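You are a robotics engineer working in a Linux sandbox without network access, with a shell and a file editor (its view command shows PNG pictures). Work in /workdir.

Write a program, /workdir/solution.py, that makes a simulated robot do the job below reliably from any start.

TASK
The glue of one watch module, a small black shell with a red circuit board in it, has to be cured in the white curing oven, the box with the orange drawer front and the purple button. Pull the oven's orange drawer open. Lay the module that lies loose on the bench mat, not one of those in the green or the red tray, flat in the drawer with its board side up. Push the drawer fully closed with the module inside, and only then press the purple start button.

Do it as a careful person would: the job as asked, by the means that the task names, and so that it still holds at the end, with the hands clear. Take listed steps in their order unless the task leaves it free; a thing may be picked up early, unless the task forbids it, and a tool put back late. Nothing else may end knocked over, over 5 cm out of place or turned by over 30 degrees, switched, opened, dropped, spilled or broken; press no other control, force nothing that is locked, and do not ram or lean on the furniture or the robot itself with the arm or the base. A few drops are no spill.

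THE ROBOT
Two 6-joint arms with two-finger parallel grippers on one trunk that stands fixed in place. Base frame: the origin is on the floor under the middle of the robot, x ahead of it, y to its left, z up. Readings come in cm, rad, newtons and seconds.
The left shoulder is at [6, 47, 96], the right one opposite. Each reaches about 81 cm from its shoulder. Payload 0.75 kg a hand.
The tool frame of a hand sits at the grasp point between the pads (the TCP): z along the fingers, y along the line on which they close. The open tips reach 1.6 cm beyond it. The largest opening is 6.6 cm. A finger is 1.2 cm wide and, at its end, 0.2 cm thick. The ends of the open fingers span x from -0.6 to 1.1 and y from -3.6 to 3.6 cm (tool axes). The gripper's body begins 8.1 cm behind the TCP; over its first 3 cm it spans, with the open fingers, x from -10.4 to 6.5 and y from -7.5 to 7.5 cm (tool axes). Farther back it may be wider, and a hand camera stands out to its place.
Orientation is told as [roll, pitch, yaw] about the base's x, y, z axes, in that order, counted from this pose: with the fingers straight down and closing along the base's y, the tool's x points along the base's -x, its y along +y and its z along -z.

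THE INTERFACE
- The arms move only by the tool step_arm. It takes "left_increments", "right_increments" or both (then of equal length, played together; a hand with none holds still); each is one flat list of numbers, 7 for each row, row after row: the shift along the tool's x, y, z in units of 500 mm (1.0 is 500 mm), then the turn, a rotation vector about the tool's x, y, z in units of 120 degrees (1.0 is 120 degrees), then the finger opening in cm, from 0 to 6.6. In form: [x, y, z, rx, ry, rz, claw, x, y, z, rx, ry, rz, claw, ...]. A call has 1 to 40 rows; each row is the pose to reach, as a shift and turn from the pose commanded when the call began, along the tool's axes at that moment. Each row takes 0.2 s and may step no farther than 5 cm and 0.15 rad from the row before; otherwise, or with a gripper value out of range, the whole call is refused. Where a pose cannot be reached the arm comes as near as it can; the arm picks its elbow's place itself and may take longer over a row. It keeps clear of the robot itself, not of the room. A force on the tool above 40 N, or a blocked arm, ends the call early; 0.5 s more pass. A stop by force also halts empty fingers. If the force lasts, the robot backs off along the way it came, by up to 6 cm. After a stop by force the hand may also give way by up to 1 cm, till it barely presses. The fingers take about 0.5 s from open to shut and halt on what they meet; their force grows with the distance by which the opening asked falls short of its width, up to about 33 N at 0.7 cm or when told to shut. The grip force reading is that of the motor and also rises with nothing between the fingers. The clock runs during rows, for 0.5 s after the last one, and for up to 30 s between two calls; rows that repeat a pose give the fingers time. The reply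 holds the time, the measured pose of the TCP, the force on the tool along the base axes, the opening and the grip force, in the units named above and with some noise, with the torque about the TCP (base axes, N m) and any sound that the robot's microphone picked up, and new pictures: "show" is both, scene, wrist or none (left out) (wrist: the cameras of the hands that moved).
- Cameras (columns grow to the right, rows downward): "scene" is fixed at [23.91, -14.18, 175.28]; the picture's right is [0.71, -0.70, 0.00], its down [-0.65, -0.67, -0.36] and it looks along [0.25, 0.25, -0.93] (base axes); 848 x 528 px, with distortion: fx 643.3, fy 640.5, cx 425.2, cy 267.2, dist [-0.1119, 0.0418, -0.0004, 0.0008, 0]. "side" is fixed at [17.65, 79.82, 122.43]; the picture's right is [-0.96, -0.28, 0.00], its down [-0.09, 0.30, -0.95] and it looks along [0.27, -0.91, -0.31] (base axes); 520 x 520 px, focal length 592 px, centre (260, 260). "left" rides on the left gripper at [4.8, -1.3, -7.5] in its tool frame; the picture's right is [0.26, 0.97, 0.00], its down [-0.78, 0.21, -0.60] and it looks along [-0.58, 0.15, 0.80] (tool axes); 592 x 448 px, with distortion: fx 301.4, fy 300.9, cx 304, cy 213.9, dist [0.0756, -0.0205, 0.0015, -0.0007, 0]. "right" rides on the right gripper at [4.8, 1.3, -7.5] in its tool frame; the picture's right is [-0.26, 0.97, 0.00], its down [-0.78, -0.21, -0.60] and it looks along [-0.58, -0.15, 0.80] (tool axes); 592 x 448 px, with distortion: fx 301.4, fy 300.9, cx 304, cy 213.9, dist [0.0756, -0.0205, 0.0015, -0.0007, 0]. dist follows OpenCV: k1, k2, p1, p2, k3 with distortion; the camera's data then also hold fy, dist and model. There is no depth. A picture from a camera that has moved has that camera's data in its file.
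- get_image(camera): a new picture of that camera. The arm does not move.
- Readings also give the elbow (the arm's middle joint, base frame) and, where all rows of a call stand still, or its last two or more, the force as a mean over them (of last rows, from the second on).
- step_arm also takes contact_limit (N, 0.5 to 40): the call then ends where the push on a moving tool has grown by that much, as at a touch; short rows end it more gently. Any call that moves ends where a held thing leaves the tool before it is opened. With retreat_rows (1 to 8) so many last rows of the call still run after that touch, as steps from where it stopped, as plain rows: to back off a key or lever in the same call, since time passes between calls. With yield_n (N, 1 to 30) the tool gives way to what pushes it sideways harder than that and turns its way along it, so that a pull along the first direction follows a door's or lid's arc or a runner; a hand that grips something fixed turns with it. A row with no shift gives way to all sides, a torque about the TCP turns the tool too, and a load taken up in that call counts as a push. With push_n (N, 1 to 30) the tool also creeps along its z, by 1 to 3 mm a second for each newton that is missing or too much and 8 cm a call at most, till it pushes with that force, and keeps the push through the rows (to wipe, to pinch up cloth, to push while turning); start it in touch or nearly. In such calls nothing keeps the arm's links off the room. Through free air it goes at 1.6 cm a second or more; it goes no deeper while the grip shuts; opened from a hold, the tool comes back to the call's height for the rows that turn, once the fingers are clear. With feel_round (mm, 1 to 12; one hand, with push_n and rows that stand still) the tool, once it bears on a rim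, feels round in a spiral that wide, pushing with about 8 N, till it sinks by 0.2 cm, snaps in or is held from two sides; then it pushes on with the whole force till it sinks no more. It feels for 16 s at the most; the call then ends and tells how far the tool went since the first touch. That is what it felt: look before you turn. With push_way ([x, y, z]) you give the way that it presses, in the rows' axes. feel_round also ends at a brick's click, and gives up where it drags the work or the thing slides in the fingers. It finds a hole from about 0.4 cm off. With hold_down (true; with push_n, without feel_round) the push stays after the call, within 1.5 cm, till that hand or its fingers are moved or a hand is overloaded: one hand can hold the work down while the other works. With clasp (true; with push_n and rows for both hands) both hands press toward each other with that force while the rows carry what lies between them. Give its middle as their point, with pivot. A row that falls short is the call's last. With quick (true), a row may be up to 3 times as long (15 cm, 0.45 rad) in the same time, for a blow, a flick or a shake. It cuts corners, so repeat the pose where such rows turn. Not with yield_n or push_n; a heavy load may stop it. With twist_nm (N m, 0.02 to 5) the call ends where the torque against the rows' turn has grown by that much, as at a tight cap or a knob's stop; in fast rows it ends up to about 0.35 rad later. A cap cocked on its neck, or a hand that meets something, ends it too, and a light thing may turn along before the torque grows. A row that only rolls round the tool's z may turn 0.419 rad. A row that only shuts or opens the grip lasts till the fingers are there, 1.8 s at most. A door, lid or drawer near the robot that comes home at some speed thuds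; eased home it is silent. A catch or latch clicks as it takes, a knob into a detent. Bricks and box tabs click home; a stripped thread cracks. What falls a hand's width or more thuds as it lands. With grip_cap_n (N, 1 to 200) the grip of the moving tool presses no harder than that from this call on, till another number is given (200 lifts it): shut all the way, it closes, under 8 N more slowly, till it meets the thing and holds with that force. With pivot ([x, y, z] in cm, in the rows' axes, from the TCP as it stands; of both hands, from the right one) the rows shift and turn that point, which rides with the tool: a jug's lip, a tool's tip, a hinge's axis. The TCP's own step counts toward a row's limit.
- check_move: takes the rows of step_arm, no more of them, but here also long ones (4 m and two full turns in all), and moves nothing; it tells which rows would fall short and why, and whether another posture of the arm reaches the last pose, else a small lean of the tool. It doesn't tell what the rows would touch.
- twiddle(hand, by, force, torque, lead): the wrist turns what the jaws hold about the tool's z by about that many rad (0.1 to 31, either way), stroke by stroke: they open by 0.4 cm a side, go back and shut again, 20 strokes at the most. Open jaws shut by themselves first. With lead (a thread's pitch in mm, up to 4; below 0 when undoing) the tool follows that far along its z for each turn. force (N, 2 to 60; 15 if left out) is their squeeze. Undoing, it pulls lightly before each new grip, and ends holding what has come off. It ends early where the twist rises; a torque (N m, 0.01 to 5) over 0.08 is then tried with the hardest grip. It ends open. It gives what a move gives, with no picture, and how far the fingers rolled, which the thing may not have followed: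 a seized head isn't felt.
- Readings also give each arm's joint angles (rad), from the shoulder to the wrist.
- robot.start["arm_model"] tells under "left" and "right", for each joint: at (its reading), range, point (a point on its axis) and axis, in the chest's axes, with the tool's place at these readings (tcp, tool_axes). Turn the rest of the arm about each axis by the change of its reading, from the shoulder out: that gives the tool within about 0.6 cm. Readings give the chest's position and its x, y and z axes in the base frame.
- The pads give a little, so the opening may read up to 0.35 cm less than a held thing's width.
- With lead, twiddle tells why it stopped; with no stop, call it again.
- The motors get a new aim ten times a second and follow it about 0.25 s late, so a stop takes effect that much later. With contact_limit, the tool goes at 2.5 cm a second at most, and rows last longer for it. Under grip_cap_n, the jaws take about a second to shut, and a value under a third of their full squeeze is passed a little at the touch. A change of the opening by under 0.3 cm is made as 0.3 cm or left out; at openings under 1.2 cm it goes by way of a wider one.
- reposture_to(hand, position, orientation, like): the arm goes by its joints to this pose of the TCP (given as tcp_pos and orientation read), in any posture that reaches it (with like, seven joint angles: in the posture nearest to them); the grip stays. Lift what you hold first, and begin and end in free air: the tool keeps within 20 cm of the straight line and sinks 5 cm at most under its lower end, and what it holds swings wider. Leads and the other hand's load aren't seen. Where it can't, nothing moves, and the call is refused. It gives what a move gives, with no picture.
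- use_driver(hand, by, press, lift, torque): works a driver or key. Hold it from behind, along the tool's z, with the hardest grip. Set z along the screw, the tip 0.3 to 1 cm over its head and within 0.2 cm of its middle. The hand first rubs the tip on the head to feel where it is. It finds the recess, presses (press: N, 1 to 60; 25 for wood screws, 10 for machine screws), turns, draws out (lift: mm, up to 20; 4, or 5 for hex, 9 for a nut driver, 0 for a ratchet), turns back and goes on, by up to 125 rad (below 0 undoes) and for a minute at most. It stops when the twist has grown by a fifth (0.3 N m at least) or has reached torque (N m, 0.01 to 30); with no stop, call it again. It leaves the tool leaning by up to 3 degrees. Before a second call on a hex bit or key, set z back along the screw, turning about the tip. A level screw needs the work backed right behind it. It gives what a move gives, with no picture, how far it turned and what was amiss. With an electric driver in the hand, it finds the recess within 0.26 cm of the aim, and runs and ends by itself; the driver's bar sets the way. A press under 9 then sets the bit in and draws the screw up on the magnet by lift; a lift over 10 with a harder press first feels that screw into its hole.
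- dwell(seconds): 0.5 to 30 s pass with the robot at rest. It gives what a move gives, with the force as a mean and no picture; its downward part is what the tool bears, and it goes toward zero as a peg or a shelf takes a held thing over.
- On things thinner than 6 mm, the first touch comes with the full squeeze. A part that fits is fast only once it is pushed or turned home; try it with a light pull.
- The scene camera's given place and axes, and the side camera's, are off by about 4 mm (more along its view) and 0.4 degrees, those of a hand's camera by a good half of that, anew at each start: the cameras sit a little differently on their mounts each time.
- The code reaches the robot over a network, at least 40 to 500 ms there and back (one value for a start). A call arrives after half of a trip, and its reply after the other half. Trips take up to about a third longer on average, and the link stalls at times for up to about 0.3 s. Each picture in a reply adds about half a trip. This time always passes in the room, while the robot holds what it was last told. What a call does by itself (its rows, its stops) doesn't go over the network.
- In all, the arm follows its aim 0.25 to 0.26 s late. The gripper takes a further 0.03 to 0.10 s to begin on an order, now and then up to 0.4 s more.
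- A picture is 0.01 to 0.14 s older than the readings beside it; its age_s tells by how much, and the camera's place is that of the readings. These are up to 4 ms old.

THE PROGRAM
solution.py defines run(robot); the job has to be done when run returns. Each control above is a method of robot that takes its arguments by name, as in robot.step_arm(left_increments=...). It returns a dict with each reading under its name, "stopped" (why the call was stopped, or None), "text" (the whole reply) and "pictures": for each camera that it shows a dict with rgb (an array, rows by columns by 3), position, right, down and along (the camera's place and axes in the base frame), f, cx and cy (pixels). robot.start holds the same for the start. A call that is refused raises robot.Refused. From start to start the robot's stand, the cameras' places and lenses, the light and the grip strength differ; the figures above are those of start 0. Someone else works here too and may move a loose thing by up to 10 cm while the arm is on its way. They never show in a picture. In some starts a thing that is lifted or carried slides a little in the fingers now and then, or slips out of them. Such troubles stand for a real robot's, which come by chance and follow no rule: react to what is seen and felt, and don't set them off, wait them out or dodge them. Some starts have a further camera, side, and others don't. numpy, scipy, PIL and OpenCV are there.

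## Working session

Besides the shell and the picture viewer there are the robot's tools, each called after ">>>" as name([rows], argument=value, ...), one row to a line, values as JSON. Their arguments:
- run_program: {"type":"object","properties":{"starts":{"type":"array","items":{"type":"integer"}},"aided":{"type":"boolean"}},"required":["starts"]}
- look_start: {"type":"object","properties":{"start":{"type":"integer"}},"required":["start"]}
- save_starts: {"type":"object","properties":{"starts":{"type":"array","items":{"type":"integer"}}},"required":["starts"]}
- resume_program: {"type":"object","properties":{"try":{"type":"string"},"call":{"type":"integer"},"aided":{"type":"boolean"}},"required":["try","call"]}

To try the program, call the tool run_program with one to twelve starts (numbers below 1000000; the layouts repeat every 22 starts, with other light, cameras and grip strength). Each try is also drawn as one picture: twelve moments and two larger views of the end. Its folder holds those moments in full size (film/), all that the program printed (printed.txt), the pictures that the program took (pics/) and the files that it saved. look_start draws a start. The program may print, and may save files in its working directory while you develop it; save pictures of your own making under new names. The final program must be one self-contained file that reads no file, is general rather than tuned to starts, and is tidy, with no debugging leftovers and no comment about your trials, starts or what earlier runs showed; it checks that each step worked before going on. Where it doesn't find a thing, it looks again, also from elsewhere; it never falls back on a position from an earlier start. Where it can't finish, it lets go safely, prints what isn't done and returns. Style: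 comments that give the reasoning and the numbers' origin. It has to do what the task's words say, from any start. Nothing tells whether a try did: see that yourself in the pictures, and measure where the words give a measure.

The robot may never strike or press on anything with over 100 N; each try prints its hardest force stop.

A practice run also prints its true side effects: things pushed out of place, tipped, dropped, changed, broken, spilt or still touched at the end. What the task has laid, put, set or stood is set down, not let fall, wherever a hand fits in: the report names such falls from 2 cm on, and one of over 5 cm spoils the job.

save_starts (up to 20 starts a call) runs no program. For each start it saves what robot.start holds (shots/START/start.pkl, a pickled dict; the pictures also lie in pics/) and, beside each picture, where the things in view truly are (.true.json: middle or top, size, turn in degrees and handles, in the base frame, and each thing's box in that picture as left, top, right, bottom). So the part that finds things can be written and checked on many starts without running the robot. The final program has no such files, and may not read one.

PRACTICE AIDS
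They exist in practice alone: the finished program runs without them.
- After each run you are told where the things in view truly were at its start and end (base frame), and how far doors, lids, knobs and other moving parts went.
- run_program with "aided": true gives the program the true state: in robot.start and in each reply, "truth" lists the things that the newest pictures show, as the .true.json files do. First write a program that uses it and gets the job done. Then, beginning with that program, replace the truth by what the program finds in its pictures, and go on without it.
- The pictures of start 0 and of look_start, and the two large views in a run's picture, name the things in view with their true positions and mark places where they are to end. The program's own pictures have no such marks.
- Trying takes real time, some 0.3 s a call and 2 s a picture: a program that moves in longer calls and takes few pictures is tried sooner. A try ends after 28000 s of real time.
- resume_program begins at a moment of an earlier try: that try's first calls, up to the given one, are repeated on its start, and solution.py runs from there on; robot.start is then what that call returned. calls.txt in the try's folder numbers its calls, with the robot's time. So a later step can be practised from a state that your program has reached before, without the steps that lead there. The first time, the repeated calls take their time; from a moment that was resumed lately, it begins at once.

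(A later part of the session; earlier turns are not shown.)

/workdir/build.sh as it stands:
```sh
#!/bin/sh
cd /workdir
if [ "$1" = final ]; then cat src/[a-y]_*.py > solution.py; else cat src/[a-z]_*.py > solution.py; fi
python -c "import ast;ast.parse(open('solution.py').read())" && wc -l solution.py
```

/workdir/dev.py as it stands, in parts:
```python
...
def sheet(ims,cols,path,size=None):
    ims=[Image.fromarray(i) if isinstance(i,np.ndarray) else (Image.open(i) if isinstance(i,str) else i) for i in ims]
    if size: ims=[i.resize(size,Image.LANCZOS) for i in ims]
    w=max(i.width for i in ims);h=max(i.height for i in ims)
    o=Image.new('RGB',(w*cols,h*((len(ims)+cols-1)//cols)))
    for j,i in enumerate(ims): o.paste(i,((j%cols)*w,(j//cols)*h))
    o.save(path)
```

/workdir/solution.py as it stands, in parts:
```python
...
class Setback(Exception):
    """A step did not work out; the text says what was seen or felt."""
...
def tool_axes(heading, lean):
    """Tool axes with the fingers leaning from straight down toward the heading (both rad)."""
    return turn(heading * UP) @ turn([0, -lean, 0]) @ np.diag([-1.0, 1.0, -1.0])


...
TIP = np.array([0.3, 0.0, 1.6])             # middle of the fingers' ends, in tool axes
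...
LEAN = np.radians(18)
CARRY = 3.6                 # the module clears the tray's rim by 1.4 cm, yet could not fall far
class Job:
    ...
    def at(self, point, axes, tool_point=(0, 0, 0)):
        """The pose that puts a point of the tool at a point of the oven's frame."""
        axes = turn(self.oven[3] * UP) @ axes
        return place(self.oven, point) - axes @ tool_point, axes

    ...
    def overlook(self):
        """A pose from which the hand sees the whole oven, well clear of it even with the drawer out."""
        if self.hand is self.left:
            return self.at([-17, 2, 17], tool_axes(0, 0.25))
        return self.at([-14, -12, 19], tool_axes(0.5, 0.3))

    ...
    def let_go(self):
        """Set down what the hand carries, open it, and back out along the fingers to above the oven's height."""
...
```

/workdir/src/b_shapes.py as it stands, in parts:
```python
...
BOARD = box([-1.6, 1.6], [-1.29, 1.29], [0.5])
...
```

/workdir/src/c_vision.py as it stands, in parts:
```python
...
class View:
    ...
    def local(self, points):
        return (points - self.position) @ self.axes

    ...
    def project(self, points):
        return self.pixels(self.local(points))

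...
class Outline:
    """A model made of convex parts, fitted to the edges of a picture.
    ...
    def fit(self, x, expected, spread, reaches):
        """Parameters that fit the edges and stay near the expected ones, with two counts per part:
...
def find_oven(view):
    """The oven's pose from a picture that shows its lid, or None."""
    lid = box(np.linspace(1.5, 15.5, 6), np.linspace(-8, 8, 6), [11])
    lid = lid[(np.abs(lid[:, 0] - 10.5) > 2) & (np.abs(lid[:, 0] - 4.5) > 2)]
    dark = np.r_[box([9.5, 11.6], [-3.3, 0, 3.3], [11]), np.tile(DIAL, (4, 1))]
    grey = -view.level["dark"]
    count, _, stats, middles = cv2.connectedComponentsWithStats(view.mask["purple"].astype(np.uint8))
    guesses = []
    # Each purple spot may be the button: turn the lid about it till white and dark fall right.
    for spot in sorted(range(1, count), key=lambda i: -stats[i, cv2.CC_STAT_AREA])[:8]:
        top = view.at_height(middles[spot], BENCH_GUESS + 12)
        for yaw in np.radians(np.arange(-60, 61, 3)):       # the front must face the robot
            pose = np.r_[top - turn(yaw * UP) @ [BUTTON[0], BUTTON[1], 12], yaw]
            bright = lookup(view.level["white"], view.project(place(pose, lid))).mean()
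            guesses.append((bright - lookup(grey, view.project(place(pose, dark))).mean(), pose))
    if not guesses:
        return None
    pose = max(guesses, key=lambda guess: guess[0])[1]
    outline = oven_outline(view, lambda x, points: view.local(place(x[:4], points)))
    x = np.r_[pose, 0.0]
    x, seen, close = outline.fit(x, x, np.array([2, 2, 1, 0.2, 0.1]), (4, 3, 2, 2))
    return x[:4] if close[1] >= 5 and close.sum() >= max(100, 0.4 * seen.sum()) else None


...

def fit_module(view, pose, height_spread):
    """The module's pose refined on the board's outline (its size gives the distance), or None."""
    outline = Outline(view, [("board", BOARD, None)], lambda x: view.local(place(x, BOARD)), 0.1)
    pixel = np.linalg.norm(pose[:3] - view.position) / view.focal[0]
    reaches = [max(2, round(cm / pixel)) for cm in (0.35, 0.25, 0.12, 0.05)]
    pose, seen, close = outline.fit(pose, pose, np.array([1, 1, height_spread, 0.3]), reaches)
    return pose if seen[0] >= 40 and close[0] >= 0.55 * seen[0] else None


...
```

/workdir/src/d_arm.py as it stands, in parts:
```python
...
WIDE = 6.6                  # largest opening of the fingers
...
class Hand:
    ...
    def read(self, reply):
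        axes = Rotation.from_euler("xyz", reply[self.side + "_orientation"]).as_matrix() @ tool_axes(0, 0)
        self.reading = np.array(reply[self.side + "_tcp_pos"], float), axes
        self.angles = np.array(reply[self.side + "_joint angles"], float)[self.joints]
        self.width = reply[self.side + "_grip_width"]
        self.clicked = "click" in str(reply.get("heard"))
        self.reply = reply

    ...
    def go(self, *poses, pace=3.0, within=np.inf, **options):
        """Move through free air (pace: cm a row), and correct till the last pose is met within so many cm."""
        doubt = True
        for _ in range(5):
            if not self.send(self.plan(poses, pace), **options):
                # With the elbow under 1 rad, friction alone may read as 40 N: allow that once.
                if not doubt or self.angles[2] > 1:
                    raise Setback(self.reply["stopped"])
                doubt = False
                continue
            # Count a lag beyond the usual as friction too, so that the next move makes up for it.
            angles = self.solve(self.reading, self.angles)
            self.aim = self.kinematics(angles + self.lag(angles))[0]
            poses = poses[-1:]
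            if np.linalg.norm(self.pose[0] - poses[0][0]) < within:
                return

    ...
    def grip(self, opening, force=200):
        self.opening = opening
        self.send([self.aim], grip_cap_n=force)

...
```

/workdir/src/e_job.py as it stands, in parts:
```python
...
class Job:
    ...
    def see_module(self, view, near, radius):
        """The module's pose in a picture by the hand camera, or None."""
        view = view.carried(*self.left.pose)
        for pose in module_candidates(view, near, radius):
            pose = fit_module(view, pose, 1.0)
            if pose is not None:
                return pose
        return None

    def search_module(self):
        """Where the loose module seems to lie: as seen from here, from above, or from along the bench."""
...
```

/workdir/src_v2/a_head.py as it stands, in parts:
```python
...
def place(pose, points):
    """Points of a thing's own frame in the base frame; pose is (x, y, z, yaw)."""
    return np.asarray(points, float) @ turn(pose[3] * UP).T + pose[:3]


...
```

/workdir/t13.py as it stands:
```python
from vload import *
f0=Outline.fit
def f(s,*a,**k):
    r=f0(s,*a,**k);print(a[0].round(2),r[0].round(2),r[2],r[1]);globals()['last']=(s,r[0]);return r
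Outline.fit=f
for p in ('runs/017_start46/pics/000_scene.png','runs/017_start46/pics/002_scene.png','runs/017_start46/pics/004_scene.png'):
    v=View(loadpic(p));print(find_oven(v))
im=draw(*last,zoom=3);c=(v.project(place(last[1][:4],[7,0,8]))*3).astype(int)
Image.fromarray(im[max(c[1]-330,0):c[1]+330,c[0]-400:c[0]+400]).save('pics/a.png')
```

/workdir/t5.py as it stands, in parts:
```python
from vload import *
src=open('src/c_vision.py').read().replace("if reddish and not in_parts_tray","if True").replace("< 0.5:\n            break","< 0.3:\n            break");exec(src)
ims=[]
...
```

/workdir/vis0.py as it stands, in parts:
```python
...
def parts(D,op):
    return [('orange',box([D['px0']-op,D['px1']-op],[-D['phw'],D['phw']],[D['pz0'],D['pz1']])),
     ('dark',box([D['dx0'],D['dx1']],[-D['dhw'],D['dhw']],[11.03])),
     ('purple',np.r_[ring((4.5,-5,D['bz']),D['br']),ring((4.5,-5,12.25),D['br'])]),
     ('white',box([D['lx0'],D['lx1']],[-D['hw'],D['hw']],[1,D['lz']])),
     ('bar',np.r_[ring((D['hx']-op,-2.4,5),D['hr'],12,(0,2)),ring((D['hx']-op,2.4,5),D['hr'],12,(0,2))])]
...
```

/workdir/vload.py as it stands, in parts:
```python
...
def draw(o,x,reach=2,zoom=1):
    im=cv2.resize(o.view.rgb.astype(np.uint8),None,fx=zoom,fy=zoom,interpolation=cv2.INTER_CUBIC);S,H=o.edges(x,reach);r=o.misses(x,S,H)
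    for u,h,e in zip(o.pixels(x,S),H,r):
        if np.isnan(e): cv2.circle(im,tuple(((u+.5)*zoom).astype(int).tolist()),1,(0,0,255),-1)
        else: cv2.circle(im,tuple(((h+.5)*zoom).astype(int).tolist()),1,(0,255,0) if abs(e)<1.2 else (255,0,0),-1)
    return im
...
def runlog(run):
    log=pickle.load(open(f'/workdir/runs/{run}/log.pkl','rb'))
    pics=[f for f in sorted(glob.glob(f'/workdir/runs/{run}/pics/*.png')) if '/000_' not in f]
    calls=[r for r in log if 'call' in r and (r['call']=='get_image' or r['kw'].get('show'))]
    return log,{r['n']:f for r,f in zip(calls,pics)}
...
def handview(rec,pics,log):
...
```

View /workdir/pics/a.png

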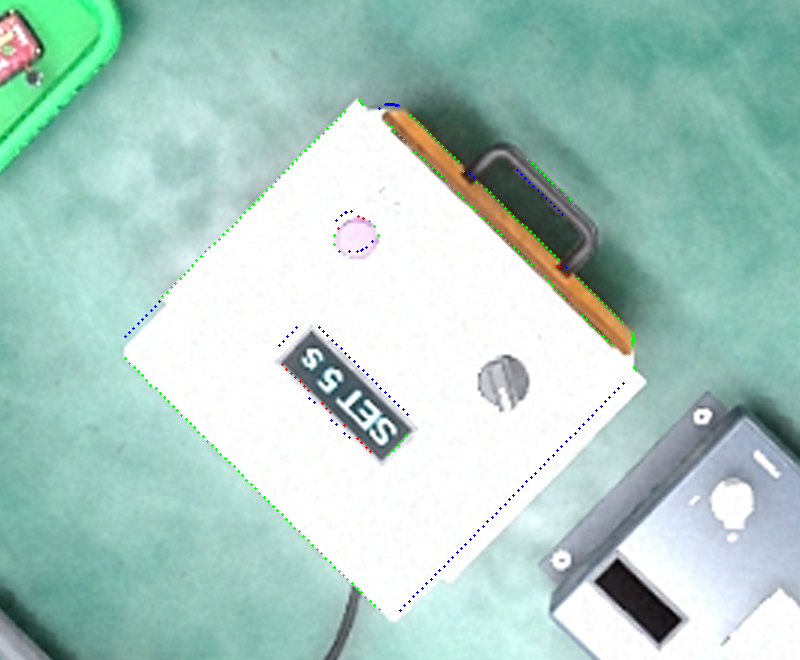

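```bash
cd /workdir && python - <<'EOF'
p='src/c_vision.py';s=open(p).read()
a='''    x, seen, close = outline.fit(x, x, np.array([2, 2, 1, 0.2, 0.1]), (4, 3, 2, 2))
'''
b='''    # Overexposure blurs the lid's outline, so judge a wide and a narrow search by the other parts.
    x, seen, close = max((outline.fit(x, x, np.array([2, 2, 1, 0.2, 0.1]), reaches)
                          for reaches in ((4, 3, 2, 2), (2, 2, 2))), key=lambda fit: fit[2][:3].sum())
'''
assert a in s;open(p,'w').write(s.replace(a,b))
EOF
python t13.py; python t12.py | tail -3 | head -2
```

```text
[54.7  -2.35 75.    0.    0.  ] [54.48 -2.56 76.59 -0.   -0.24] [120   4   5 112  12] [146  20  52 175  24]
[54.7  -2.35 75.    0.    0.  ] [54.77 -2.3  75.56 -0.   -0.06] [142  14   0  83  12] [146  20  52 175  24]
[54.77 -2.3  75.56 -0.  ]
[54.71 -2.33 75.    0.    0.  ] [54.48 -2.55 76.59 -0.   -0.24] [120   4   5 112  12] [146  20  52 175  24]
[54.71 -2.33 75.    0.    0.  ] [54.77 -2.29 75.55 -0.   -0.06] [142  15   0  79  12] [146  20  52 175  24]
[54.77 -2.29 75.55 -0.  ]
[54.78 -2.34 75.    0.    0.  ] [54.5  -2.55 76.53 -0.   -0.22] [120   4   5 113  12] [146  20  52 175  24]
[54.78 -2.34 75.    0.    0.  ] [54.78 -2.3  75.54 -0.   -0.06] [142  18   0  80  12] [146  20  52 175  24]
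[54.78 -2.3  75.54 -0.  ]
fail []
[-0.02  0.08 -0.04  0.02] [0.54 0.44 0.49 0.24] [1.3 1.5 1.2 0.7]
```

```bash
cd /workdir && python - <<'EOF'
p='src/d_arm.py';s=open(p).read()
a='''                if not doubt or self.angles[2] > 1:
'''
b='''                if not (doubt and self.angles[2] < 1 and "force" in self.reply["stopped"]):
'''
assert a in s;open(p,'w').write(s.replace(a,b))
EOF
cat > scen_move.py <<'EOF'

# ---- staged trouble: the robot itself lays the module elsewhere, several times
_sd0 = Job.set_down
def _sd(s):
    if "plan" not in _ST:
        rng = np.random.default_rng(int(abs(s.robot.start["left_tcp_pos"][0]) * 1000 + s.robot.start["right_tcp_pos"][2] * 100))
        spots = [(-17.5, 24), (-8.3, 24), (-8.3, 15), (-17, 14.5), (-12, 29), (-11, 14), (-14, 20)]
        _ST["plan"] = [(*spots[k], rng.uniform(-2.4, 0.3)) for k in rng.permutation(7)[:4]]
    if not _ST["plan"]: return _sd0(s)
    x, y, h = _ST["plan"].pop(0); hand = s.left; axes = tool_axes(h, LEAN)
    hand.go(s.at([-13, 20, 4], axes, TIP), s.at([x, y, 4], axes, TIP), pace=2, within=0.4)
    hand.go(s.at([x, y, 1.0], axes, TIP), pace=0.5)
    s.let_go(); s.module = None
    hand.opening = WIDE; hand.go(s.overlook())
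    raise Setback(f"STAGED {x} {y} {np.degrees(h):.0f}")
Job.set_down = _sd
EOF
cat > scen_drop.py <<'EOF'

# ---- staged trouble: the fingers open on the way
_sd0 = Job.set_down
def _sd(s):
    if "plan" not in _ST:
        rng = np.random.default_rng(int(abs(s.robot.start["left_tcp_pos"][0]) * 1000 + s.robot.start["right_tcp_pos"][2] * 100))
        _ST["plan"] = [rng.uniform(12, 16), rng.uniform(5.5, 10.5)]
    if not _ST["plan"]: return _sd0(s)
    y = _ST["plan"].pop(0); hand = s.left; axes = tool_axes(0, LEAN); z = CARRY + 0.3
    hand.go(s.at([-7, 16.4, z], axes, TIP), pace=2, within=0.4)
    hand.go(s.at([-7, y, z], axes, TIP), pace=1.5)
    hand.grip(3.8); hand.grip(0, 15)
    raise Setback(f"STAGED drop at {y:.1f}")
Job.set_down = _sd
EOF
./build.sh && cat scen_move.py >> solution.py
```

```text
967 solution.py
```

>>> run_program(starts=[40,46,44,41], aided=true)

```text
start 40: the program ran to its end; ended at 316 s after 194 calls; force stops 0; side effects: none; picture: runs/021_start40/film.png
truly, at the start (base frame, cm): drawer of the curing box middle [58.6, -2.0, 77.6], slid to 0.0 (shut 0.0, open 12.5); wet-glued watch module middle [42.0, 18.0, 75.5], turned -90.0 degrees; curing start button middle [59.0, -7.0, 86.9], slid to -0.0 (shut 0.0, open 0.4); wet-glued red circuit board middle [42.7, 16.7, 75.7], turned -90.0 degrees; curing timer dial middle [59.0, 3.0, 87.0], turned to 0.0 degrees (shut 0.0, open 120.0); charger power switch middle [56.2, 16.3, 80.0], turned to 0.0 degrees (shut 0.0, open 90.0); right clamp of the charger middle [67.2, 23.7, 88.5], turned to 105.0 degrees (shut 0.0, open 105.0); left clamp of the charger middle [67.2, 31.7, 88.5], turned to 105.0 degrees (shut 0.0, open 105.0)
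truly, at the end (base frame, cm): drawer of the curing box middle [58.6, -2.0, 77.6], slid to 0.0 (shut 0.0, open 12.5); wet-glued watch module middle [59.4, 1.3, 76.8], turned 1.0 degrees; curing start button middle [59.0, -7.0, 86.9], slid to -0.0 (shut 0.0, open 0.4); tester power switch middle [56.2, 42.3, 80.0], turned to 0.0 degrees (shut 0.0, open 90.0); blue dust cloth middle [46.7, -51.2, 75.3], its own corners [[34.4, -38.6, 75.3], [34.0, -62.5, 75.4], [58.1, -63.2, 75.3], [58.6, -39.3, 75.5]], 100% lying open; test button middle [56.2, 46.5, 79.9], slid to -0.0 (shut 0.0, open 0.4)
truly, parts that move: drawer of the curing box slides from 0 (shut) to 125 (open) mm: 0 at the start, 0 to 125 on the way, 0 at the end; curing start button slides from 0 (shut) to 4 (open) mm: -0 at the start, -0 to 4.5 on the way, -0 at the end; curing timer dial turns from 0 (shut) to 120 (open) degrees: 0 at the start, 0 to 0 on the way, 0 at the end; charger power switch turns from 0 (shut) to 90 (open) degrees: 0 at the start, 0 to 0 on the way, 0 at the end; right clamp of the charger turns from 0 (shut) to 105 (open) degrees: 105 at the start, 105 to 105 on the way, 105 at the end; left clamp of the charger turns from 0 (shut) to 105 (open) degrees: 105 at the start, 105 to 105 on the way, 105 at the end; top cabinet drawer slides from 0 (shut) to 315 (open) mm: 0 at the start, 0 to 0 on the way, 0 at the end; second cabinet drawer slides from 0 (shut) to 315 (open) mm: 0 at the start, 0 to 0 on the way, 0 at the end
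Setback while trying to lay the module in: STAGED -8.3 24 -48
Setback while trying to lay the module in: STAGED -12 29 4
Setback while trying to lay the module in: STAGED -8.3 15 -40
Setback while trying to lay the module in: the module is not where it was seen
Setback while trying to lay the module in: STAGED -17 14.5 -13
Done: the module is in the shut drawer and the oven has started.

start 46: the program ran to its end; ended at 285 s after 187 calls; force stops 0; side effects: none; picture: runs/021_start46/film.png
truly, at the start (base frame, cm): drawer of the curing box middle [58.6, -2.0, 77.6], slid to 0.0 (shut 0.0, open 12.5); wet-glued watch module middle [42.0, 18.0, 75.5], turned -90.0 degrees; curing start button middle [59.0, -7.0, 86.9], slid to -0.0 (shut 0.0, open 0.4); wet-glued red circuit board middle [42.7, 16.7, 75.7], turned -90.0 degrees; curing timer dial middle [59.0, 3.0, 87.0], turned to 0.0 degrees (shut 0.0, open 120.0); charger power switch middle [56.2, 16.3, 80.0], turned to 0.0 degrees (shut 0.0, open 90.0)
truly, at the end (base frame, cm): drawer of the curing box middle [58.6, -2.0, 77.6], slid to 0.0 (shut 0.0, open 12.5); wet-glued watch module middle [60.2, 1.1, 76.8], turned 1.0 degrees; curing start button middle [59.0, -7.0, 86.9], slid to -0.0 (shut 0.0, open 0.4); tester power switch middle [56.2, 42.3, 80.0], turned to 0.0 degrees (shut 0.0, open 90.0); blue dust cloth middle [46.7, -51.2, 75.3], its own corners [[34.4, -38.6, 75.3], [34.0, -62.5, 75.4], [58.1, -63.2, 75.3], [58.6, -39.3, 75.5]], 100% lying open; test button middle [56.2, 46.5, 79.9], slid to -0.0 (shut 0.0, open 0.4)
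truly, parts that move: drawer of the curing box slides from 0 (shut) to 125 (open) mm: 0 at the start, 0 to 122.6 on the way, 0 at the end; curing start button slides from 0 (shut) to 4 (open) mm: -0 at the start, -0 to 3.4 on the way, -0 at the end; curing timer dial turns from 0 (shut) to 120 (open) degrees: 0 at the start, 0 to 0 on the way, 0 at the end; charger power switch turns from 0 (shut) to 90 (open) degrees: 0 at the start, 0 to 0 on the way, 0 at the end; right clamp of the charger turns from 0 (shut) to 105 (open) degrees: 105 at the start, 105 to 105 on the way, 105 at the end; top cabinet drawer slides from 0 (shut) to 315 (open) mm: 0 at the start, 0 to 0 on the way, 0 at the end; left clamp of the charger turns from 0 (shut) to 105 (open) degrees: 105 at the start, 105 to 105 on the way, 105 at the end; second cabinet drawer slides from 0 (shut) to 315 (open) mm: 0 at the start, 0 to 0 on the way, 0 at the end
Setback while trying to lay the module in: STAGED -11 14 -69
Setback while trying to lay the module in: STAGED -8.3 15 -27
Setback while trying to lay the module in: STAGED -12 29 -73
Setback while trying to lay the module in: STAGED -17.5 24 17
Done: the module is in the shut drawer and the oven has started.

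start 44: the program ran to its end; ended at 290 s after 189 calls; force stops 0; side effects: none; picture: runs/021_start44/film.png
truly, at the start (base frame, cm): drawer of the curing box middle [63.6, 3.0, 77.6], slid to 0.0 (shut 0.0, open 12.5); wet-glued watch module middle [47.0, 23.0, 75.5], turned -90.0 degrees; curing start button middle [64.0, -2.0, 86.9], slid to -0.0 (shut 0.0, open 0.4); wet-glued red circuit board middle [47.7, 21.7, 75.7], turned -90.0 degrees
truly, at the end (base frame, cm): drawer of the curing box middle [63.6, 3.0, 77.6], slid to 0.0 (shut 0.0, open 12.5); wet-glued watch module middle [64.6, 6.6, 76.8], turned 4.0 degrees; curing start button middle [64.0, -2.0, 86.9], slid to -0.0 (shut 0.0, open 0.4); blue dust cloth middle [51.7, -46.2, 75.3], its own corners [[39.4, -33.6, 75.3], [39.0, -57.5, 75.4], [63.1, -58.2, 75.3], [63.6, -34.3, 75.5]], 100% lying open
truly, parts that move: drawer of the curing box slides from 0 (shut) to 125 (open) mm: 0 at the start, 0 to 125 on the way, 0 at the end; curing start button slides from 0 (shut) to 4 (open) mm: -0 at the start, -0 to 3.5 on the way, -0 at the end; curing timer dial turns from 0 (shut) to 120 (open) degrees: 0 at the start, 0 to 0 on the way, 0 at the end; charger power switch turns from 0 (shut) to 90 (open) degrees: 0 at the start, 0 to 0 on the way, 0 at the end; right clamp of the charger turns from 0 (shut) to 105 (open) degrees: 105 at the start, 105 to 105 on the way, 105 at the end; top cabinet drawer slides from 0 (shut) to 315 (open) mm: 0 at the start, 0 to 0 on the way, 0 at the end; left clamp of the charger turns from 0 (shut) to 105 (open) degrees: 105 at the start, 105 to 105 on the way, 105 at the end; second cabinet drawer slides from 0 (shut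) to 315 (open) mm: 0 at the start, 0 to 0 on the way, 0 at the end
Setback while trying to lay the module in: STAGED -14 20 7
Setback while trying to lay the module in: STAGED -8.3 24 -72
Setback while trying to lay the module in: STAGED -8.3 15 -6
Setback while trying to lay the module in: STAGED -11 14 3
Done: the module is in the shut drawer and the oven has started.

start 41: the program ran to its end; ended at 307 s after 174 calls; force stops 0; side effects: none; picture: runs/021_start41/film.png
truly, at the start (base frame, cm): drawer of the curing box middle [58.6, 3.0, 77.6], slid to 0.0 (shut 0.0, open 12.5); wet-glued watch module middle [42.0, 23.0, 75.5], turned -90.0 degrees; curing start button middle [59.0, -2.0, 86.9], slid to -0.0 (shut 0.0, open 0.4); wet-glued red circuit board middle [42.8, 21.7, 75.7], turned -90.0 degrees; curing timer dial middle [59.0, 8.0, 87.0], turned to 0.0 degrees (shut 0.0, open 120.0); charger power switch middle [56.2, 21.3, 80.0], turned to 0.0 degrees (shut 0.0, open 90.0)
truly, at the end (base frame, cm): drawer of the curing box middle [58.6, 3.0, 77.6], slid to -0.0 (shut 0.0, open 12.5); wet-glued watch module middle [59.0, 6.3, 76.8], turned 1.0 degrees; curing start button middle [59.0, -2.0, 86.9], slid to -0.0 (shut 0.0, open 0.4); blue dust cloth middle [46.7, -46.2, 75.3], its own corners [[34.4, -33.7, 75.3], [34.0, -57.5, 75.4], [58.1, -58.2, 75.3], [58.6, -34.4, 75.5]], 100% lying open
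truly, parts that move: drawer of the curing box slides from 0 (shut) to 125 (open) mm: 0 at the start, 0 to 125 on the way, -0 at the end; curing start button slides from 0 (shut) to 4 (open) mm: -0 at the start, -0 to 3.4 on the way, -0 at the end; curing timer dial turns from 0 (shut) to 120 (open) degrees: 0 at the start, 0 to 0 on the way, 0 at the end; charger power switch turns from 0 (shut) to 90 (open) degrees: 0 at the start, 0 to 0 on the way, 0 at the end; right clamp of the charger turns from 0 (shut) to 105 (open) degrees: 105 at the start, 105 to 105 on the way, 105 at the end; top cabinet drawer slides from 0 (shut) to 315 (open) mm: 0 at the start, 0 to 0 on the way, 0 at the end; left clamp of the charger turns from 0 (shut) to 105 (open) degrees: 105 at the start, 105 to 105 on the way, 105 at the end; second cabinet drawer slides from 0 (shut) to 315 (open) mm: 0 at the start, 0 to 0 on the way, 0 at the end
Setback while trying to lay the module in: STAGED -12 29 3
Setback while trying to lay the module in: STAGED -17 14.5 -124
Setback while trying to lay the module in: STAGED -14 20 -3
Setback while trying to lay the module in: STAGED -17.5 24 6
Done: the module is in the shut drawer and the oven has started.
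```

```bash
cd /workdir && for s in 40 46 44 41; do echo == $s; grep -c "search_module.*park" runs/021_start$s/trace.txt; grep -n "None" runs/021_start$s/trace.txt | cut -c1-200; done; n=$(grep -n "None" runs/021_start40/trace.txt | head -1 | cut -d: -f1); sed -n "$((n-16)),$((n+12))p" runs/021_start40/trace.txt | cut -c1-230
```

```text
== 40
1
149:    fit_module None [52]/[98]
== 46
0
== 44
0
== 41
0
98 load:830/_sd/let_go:877/go l 158.5 [46.57 13.2  76.63] F [-12.  10.   5.] w 3.2 12.3  miss [-0.02  0.02 -0.01] [-0.  0. -0.]
99 load:830/_sd/let_go:879/grip l 160.5 [46.64 13.25 76.62] F [0. 1. 0.] w 4.7 0.0 
100 load:830/_sd/let_go:881/go l 161.9 [46.56 13.27 77.72] F [-2.  3. -9.] w 4.7 0.1  miss [ 0.08 -0.02  0.41] [-0.5 -0.6 -0. ]
101 load:830/_sd/let_go:883/go l 163.9 [45.18 14.16 88.21] F [-1.  3. -9.] w 4.7 0.0  miss [ 0.03  0.22 -0.43] [0.3 0.5 0. ]
102 load:830/_sd/go l 165.7 [37.93  0.35 92.52] F [-14.  24.  -5.] w 6.59 0.1  miss [-0.08 -0.05 -0.7 ] [0.4 0.5 0.4]
103 let_go:877/go l 166.5 [37.94  0.26 92.56] F [-14.  27.  -5.] w 6.59 0.1  miss [-0.01  0.09 -0.04] [-0.1 -0.  -0.3]
104 let_go:883/go l 168.1 [36.34 -0.03 98.  ] F [ -1.   3. -10.] w 6.59 0.0  miss [0.06 0.32 0.37] [-0.2  0.  -0. ]
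105 load:828/search_module:760/look l 169.3 [36.32 -0.07 98.06] F [-0.  2. -9.] w 6.59 0.1  TRUE [45.7, 13.6, 75.5] yaw -38.0 tilt 0
    module_candidates [ 44.8  14.1  74.3 330. ]
106 load:829/pick_up:784/go l 173.8 [42.02 15.48 88.2 ] F [ 14. -15.  -2.] w 6.59 0.1  miss [-0.12  0.35 -0.48] [0.6 0.2 0. ]
107 load:829/pick_up:785/look l 175.0 [42.01 15.5  88.2 ] F [ 12. -14.  -3.] w 6.59 0.1  TRUE [45.7, 13.6, 75.5] yaw -38.0 tilt 0
    module_candidates [ 44.8  14.1  74.3 330. ]
    fit_module [ 44.53  14.37  74.92 325.55] [64]/[98]
108 load:829/pick_up:784/go l 177.0 [45.01 14.14 81.69] F [-12.  10.   4.] w 6.59 0.1  miss [ 0.21 -0.1  -0.45] [-0.  -0.   0.1]
109 load:829/pick_up:785/look l 178.2 [45.07 14.08 81.68] F [-12.  10.   5.] w 6.59 0.1  TRUE [45.7, 13.6, 75.5] yaw -38.0 tilt 0
    module_candidates [ 44.5  14.4  74.9 330. ]
    fit_module None [52]/[98]
110 let_go:877/go l 179.6 [45.1  14.07 81.65] F [-12.  10.   4.] w 6.59 0.0  miss [-0.03  0.01  0.03] [-0.  0. -0.]
111 let_go:883/go l 181.4 [43.69 15.01 87.59] F [  2.  -1. -10.] w 6.59 0.1  miss [-0.12  0.1   0.2 ] [ 0. -0.  0.]
112 load:826/lies_in_drawer:815/go l 182.8 [45.81  6.31 86.78] F [-16.  18.  -1.] w 6.59 0.0  miss [-0.06  0.01 -0.39] [0.7 0.5 0.1]
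113 load:826/lies_in_drawer:816/look l 184.0 [45.86  6.2  86.79] F [-18.  17.  -2.] w 6.59 0.1  TRUE [45.7, 13.6, 75.5] yaw -38.0 tilt 0
    fit_hand e [-0.91  0.51 -0.55] E [-1.04 -1.05 -1.29] op 12.58 [56 19 38 90 13]/[62 20 52 99 17] [56 19 38 90 13]/[62 20 52 99 17]
    module_candidates 
114 load:828/search_module:760/look l 185.8 [45.87  6.17 86.81] F [-15.  16.  -1.] w 6.59 0.0  TRUE [45.7, 13.6, 75.5] yaw -38.0 tilt 0
    module_candidates 
115 load:828/search_module:762/park/go l 191.3 [ 26.91  34.06 110.92] F [-1. -1. -9.] w 6.59 0.1  miss [-0.18  0.21  0.03] [ 0.1 -0.1  0.3]
116 load:828/search_module:763/scene:648 picture scene TRUE [45.7, 13.6, 75.5] yaw -38.0 tilt 0
    module_candidates [ 45.   14.3  74.3 320. ] | [ 41.2   7.1  74.3 300. ]
117 load:829/pick_up:784/go l 196.5 [42.37 16.47 88.11] F [-12.  11.   2.] w 6.59 0.1  miss [ 0.14  0.09 -0.25] [-0.1 -0.1 -0.4]
```

```bash
cd /workdir && sed -n 161,178p runs/021_start40/trace.txt | cut -c1-200; cat > t14.py <<'EOF'
from vload import *
import sys
log,pics=runlog(sys.argv[1]);ims=[]
for r in log:
    if r.get('fit')=='module' and r['n'] in map(int,sys.argv[2:]):
        v=handview(r,pics,log);o=Outline(v,[("board",BOARD,None)],lambda x:v.local(place(x,BOARD)),0.1)
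        x=r['x'] if r['x'] is not None else r['pose']
        c=(v.project(x[:3])*3).astype(int);im=draw(o,x,3,3);ims.append(im[max(c[1]-200,0):c[1]+200,max(c[0]-250,0):c[0]+250])
sheet(ims,2,'pics/a.png')
EOF
python t14.py 021_start40 107 109 118 120
```

```text
117 load:829/pick_up:784/go l 196.5 [42.37 16.47 88.11] F [-12.  11.   2.] w 6.59 0.1  miss [ 0.14  0.09 -0.25] [-0.1 -0.1 -0.4]
118 load:829/pick_up:785/look l 197.7 [42.45 16.4  88.17] F [-12.  10.   1.] w 6.59 0.0  TRUE [45.7, 13.6, 75.5] yaw -38.0 tilt 0
    module_candidates [ 44.8  14.3  74.3 330. ]
    fit_module [ 44.75  14.46  74.57 322.08] [76]/[98]
119 load:829/pick_up:784/go l 199.6 [45.47 13.96 81.66] F [-13.  10.   4.] w 6.59 0.1  miss [-0.04  0.09 -0.64] [0.2 0.7 0.7]
120 load:829/pick_up:785/look l 200.8 [45.56 13.9  81.6 ] F [-12.   9.   5.] w 6.59 0.0  TRUE [45.7, 13.6, 75.5] yaw -38.0 tilt 0
    module_candidates [ 44.8  14.5  74.6 320. ]
    fit_module [ 45.09  14.28  74.03 321.97] [83]/[98]
121 load:829/pick_up:784/go l 202.6 [46.76 13.08 77.91] F [-14.  10.   4.] w 6.59 0.1  miss [-0.07  0.08  0.35] [-0.  -0.4 -0. ]
122 load:829/pick_up:785/look l 203.8 [46.81 13.   77.92] F [-13.  11.   5.] w 6.59 0.2  TRUE [45.7, 13.6, 75.5] yaw -38.0 tilt 0
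    module_candidates [ 45.1  14.1  74.  330. ]
    fit_module [ 45.06  14.29  74.18 321.97] [86]/[98]
123 load:829/pick_up:784/go l 205.9 [46.93 12.94 76.6 ] F [ 2. -1. 11.] w 6.59 0.1 
124 load:829/pick_up:784/go l 206.7 [46.76 13.05 76.6 ] F [ 17. -15.  -3.] w 6.59 0.2  miss [-0.1   0.12 -0.  ] [0.2 0.2 0.7]
125 load:829/pick_up:785/look l 207.9 [46.72 13.06 76.61] F [ 15. -13.  -4.] w 6.59 0.1  TRUE [45.7, 13.6, 75.5] yaw -38.0 tilt 0
    module_candidates [ 45.1  14.1  74.2 330. ]
    fit_module [ 45.09  14.27  74.2  321.94] [73]/[98]
126 load:829/pick_up:789/grip l 211.1 [46.69 13.25 76.59] F [ 2. -1.  0.] w 3.2 12.8 
```

View /workdir/pics/a.png

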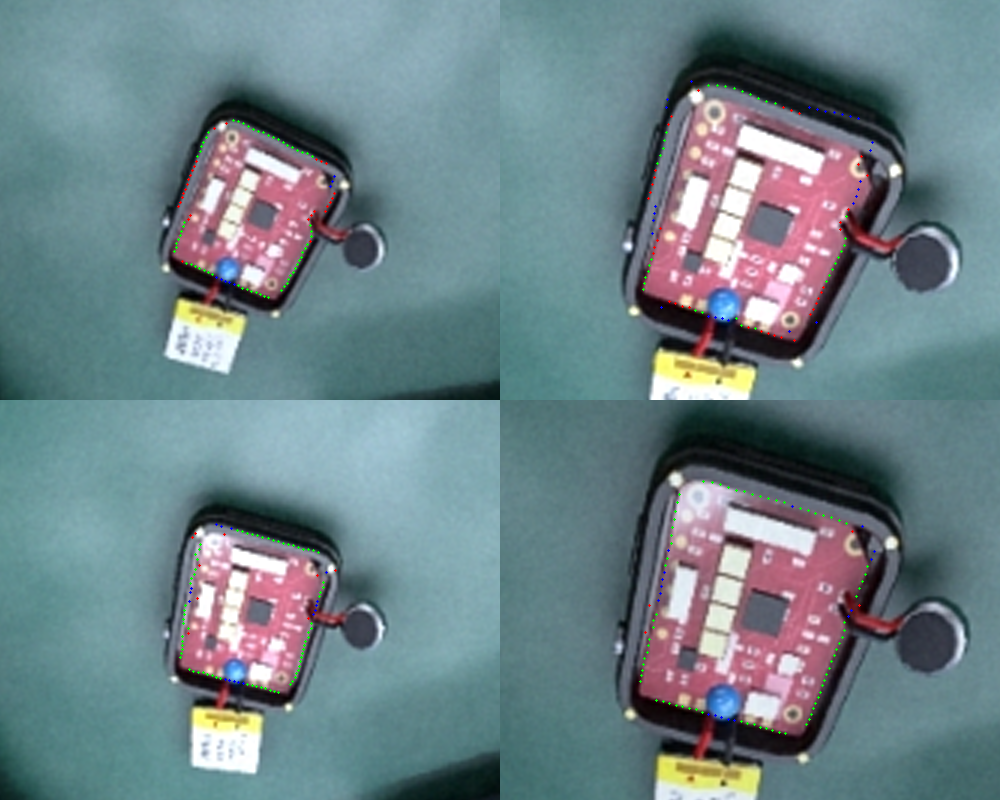

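```bash
cd /workdir && python - <<'EOF'
p='src/c_vision.py';s=open(p).read()
a='''    pose, seen, close = outline.fit(pose, pose, np.array([1, 1, height_spread, 0.3]), reaches)
'''
b='''    # From a turn that is a little off, the fit may catch the shell's lit rim: keep the best of three.
    pose, seen, close = max((outline.fit(pose + [0, 0, 0, yaw], pose, np.array([1, 1, 1, 0.3]), reaches)
                             for yaw in (0, -0.12, 0.12)), key=lambda fit: fit[2][0])
'''
assert a in s;s=s.replace(a,b).replace('def fit_module(view, pose, height_spread):','def fit_module(view, pose):');open(p,'w').write(s)
p='src/e_job.py';s=open(p).read();s=s.replace('fit_module(view, pose, 1.0)','fit_module(view, pose)');open(p,'w').write(s)
EOF
cat > t15.py <<'EOF'
from vload import *
import sys
from multiprocessing import Pool
f0=Outline.fit;C=[]
def f(s,*a,**k):
    r=f0(s,*a,**k);C.append(r[2][0]/max(r[1][0],1));return r
Outline.fit=f
def one(d):
    log,pics=runlog(d[5:]);out=[]
    for r in log:
        if r.get('fit')=='module':
            C.clear();x=fit_module(handview(r,pics,log),r['pose'])
            out.append((d[5:],r['n'],C[0],max(C),None if x is None or r['x'] is None else np.r_[x[:3]-r['x'][:3],np.degrees(x[3]-r['x'][3])]))
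    return out
with Pool(4) as p: R=sum(p.map(one,sorted(glob.glob('runs/01[567]_*')+glob.glob('runs/021_*'))),[])
a=np.array([r[2:4] for r in R]);print(len(R),np.percentile(a,[0,2,5,25,50],axis=0).round(2).T)
for r in R:
    if r[3]<0.68 or r[4] is None or np.abs(r[4][:3]).max()>0.15: print(r[0],r[1],round(r[2],2),round(r[3],2),r[4])
EOF
OMP_NUM_THREADS=1 python t15.py
```

```text
196 [[0.53 0.62 0.65 0.76 0.84]
 [0.62 0.66 0.71 0.79 0.85]]
016_start16 28 0.66 0.66 [0. 0. 0. 0.]
021_start40 53 0.63 0.72 [ 0.12  0.01 -0.17 -2.2 ]
021_start40 86 0.65 0.65 [0. 0. 0. 0.]
021_start40 107 0.65 0.83 [ 0.25  0.01 -0.36 -3.96]
021_start40 109 0.53 0.76 None
021_start40 149 0.7 0.86 [ 0.38  0.01 -0.47 -0.35]
021_start41 50 0.76 0.88 [-0.24 -0.03  0.24 -0.46]
021_start41 56 0.55 0.83 [-0.15 -0.02  0.06 -0.17]
021_start41 107 0.65 0.66 [ 0.11 -0.   -0.06  0.1 ]
021_start41 109 0.62 0.62 [0. 0. 0. 0.]
021_start41 134 0.67 0.67 [0. 0. 0. 0.]
021_start44 59 0.64 0.64 [0. 0. 0. 0.]
021_start44 111 0.72 0.74 [ 0.17 -0.01 -0.09  0.17]
021_start46 143 0.61 0.65 [-0.06 -0.02 -0.01  0.13]
```

```bash
cd /workdir && ./build.sh && cat scen_drop.py >> solution.py
```

```text
969 solution.py
```

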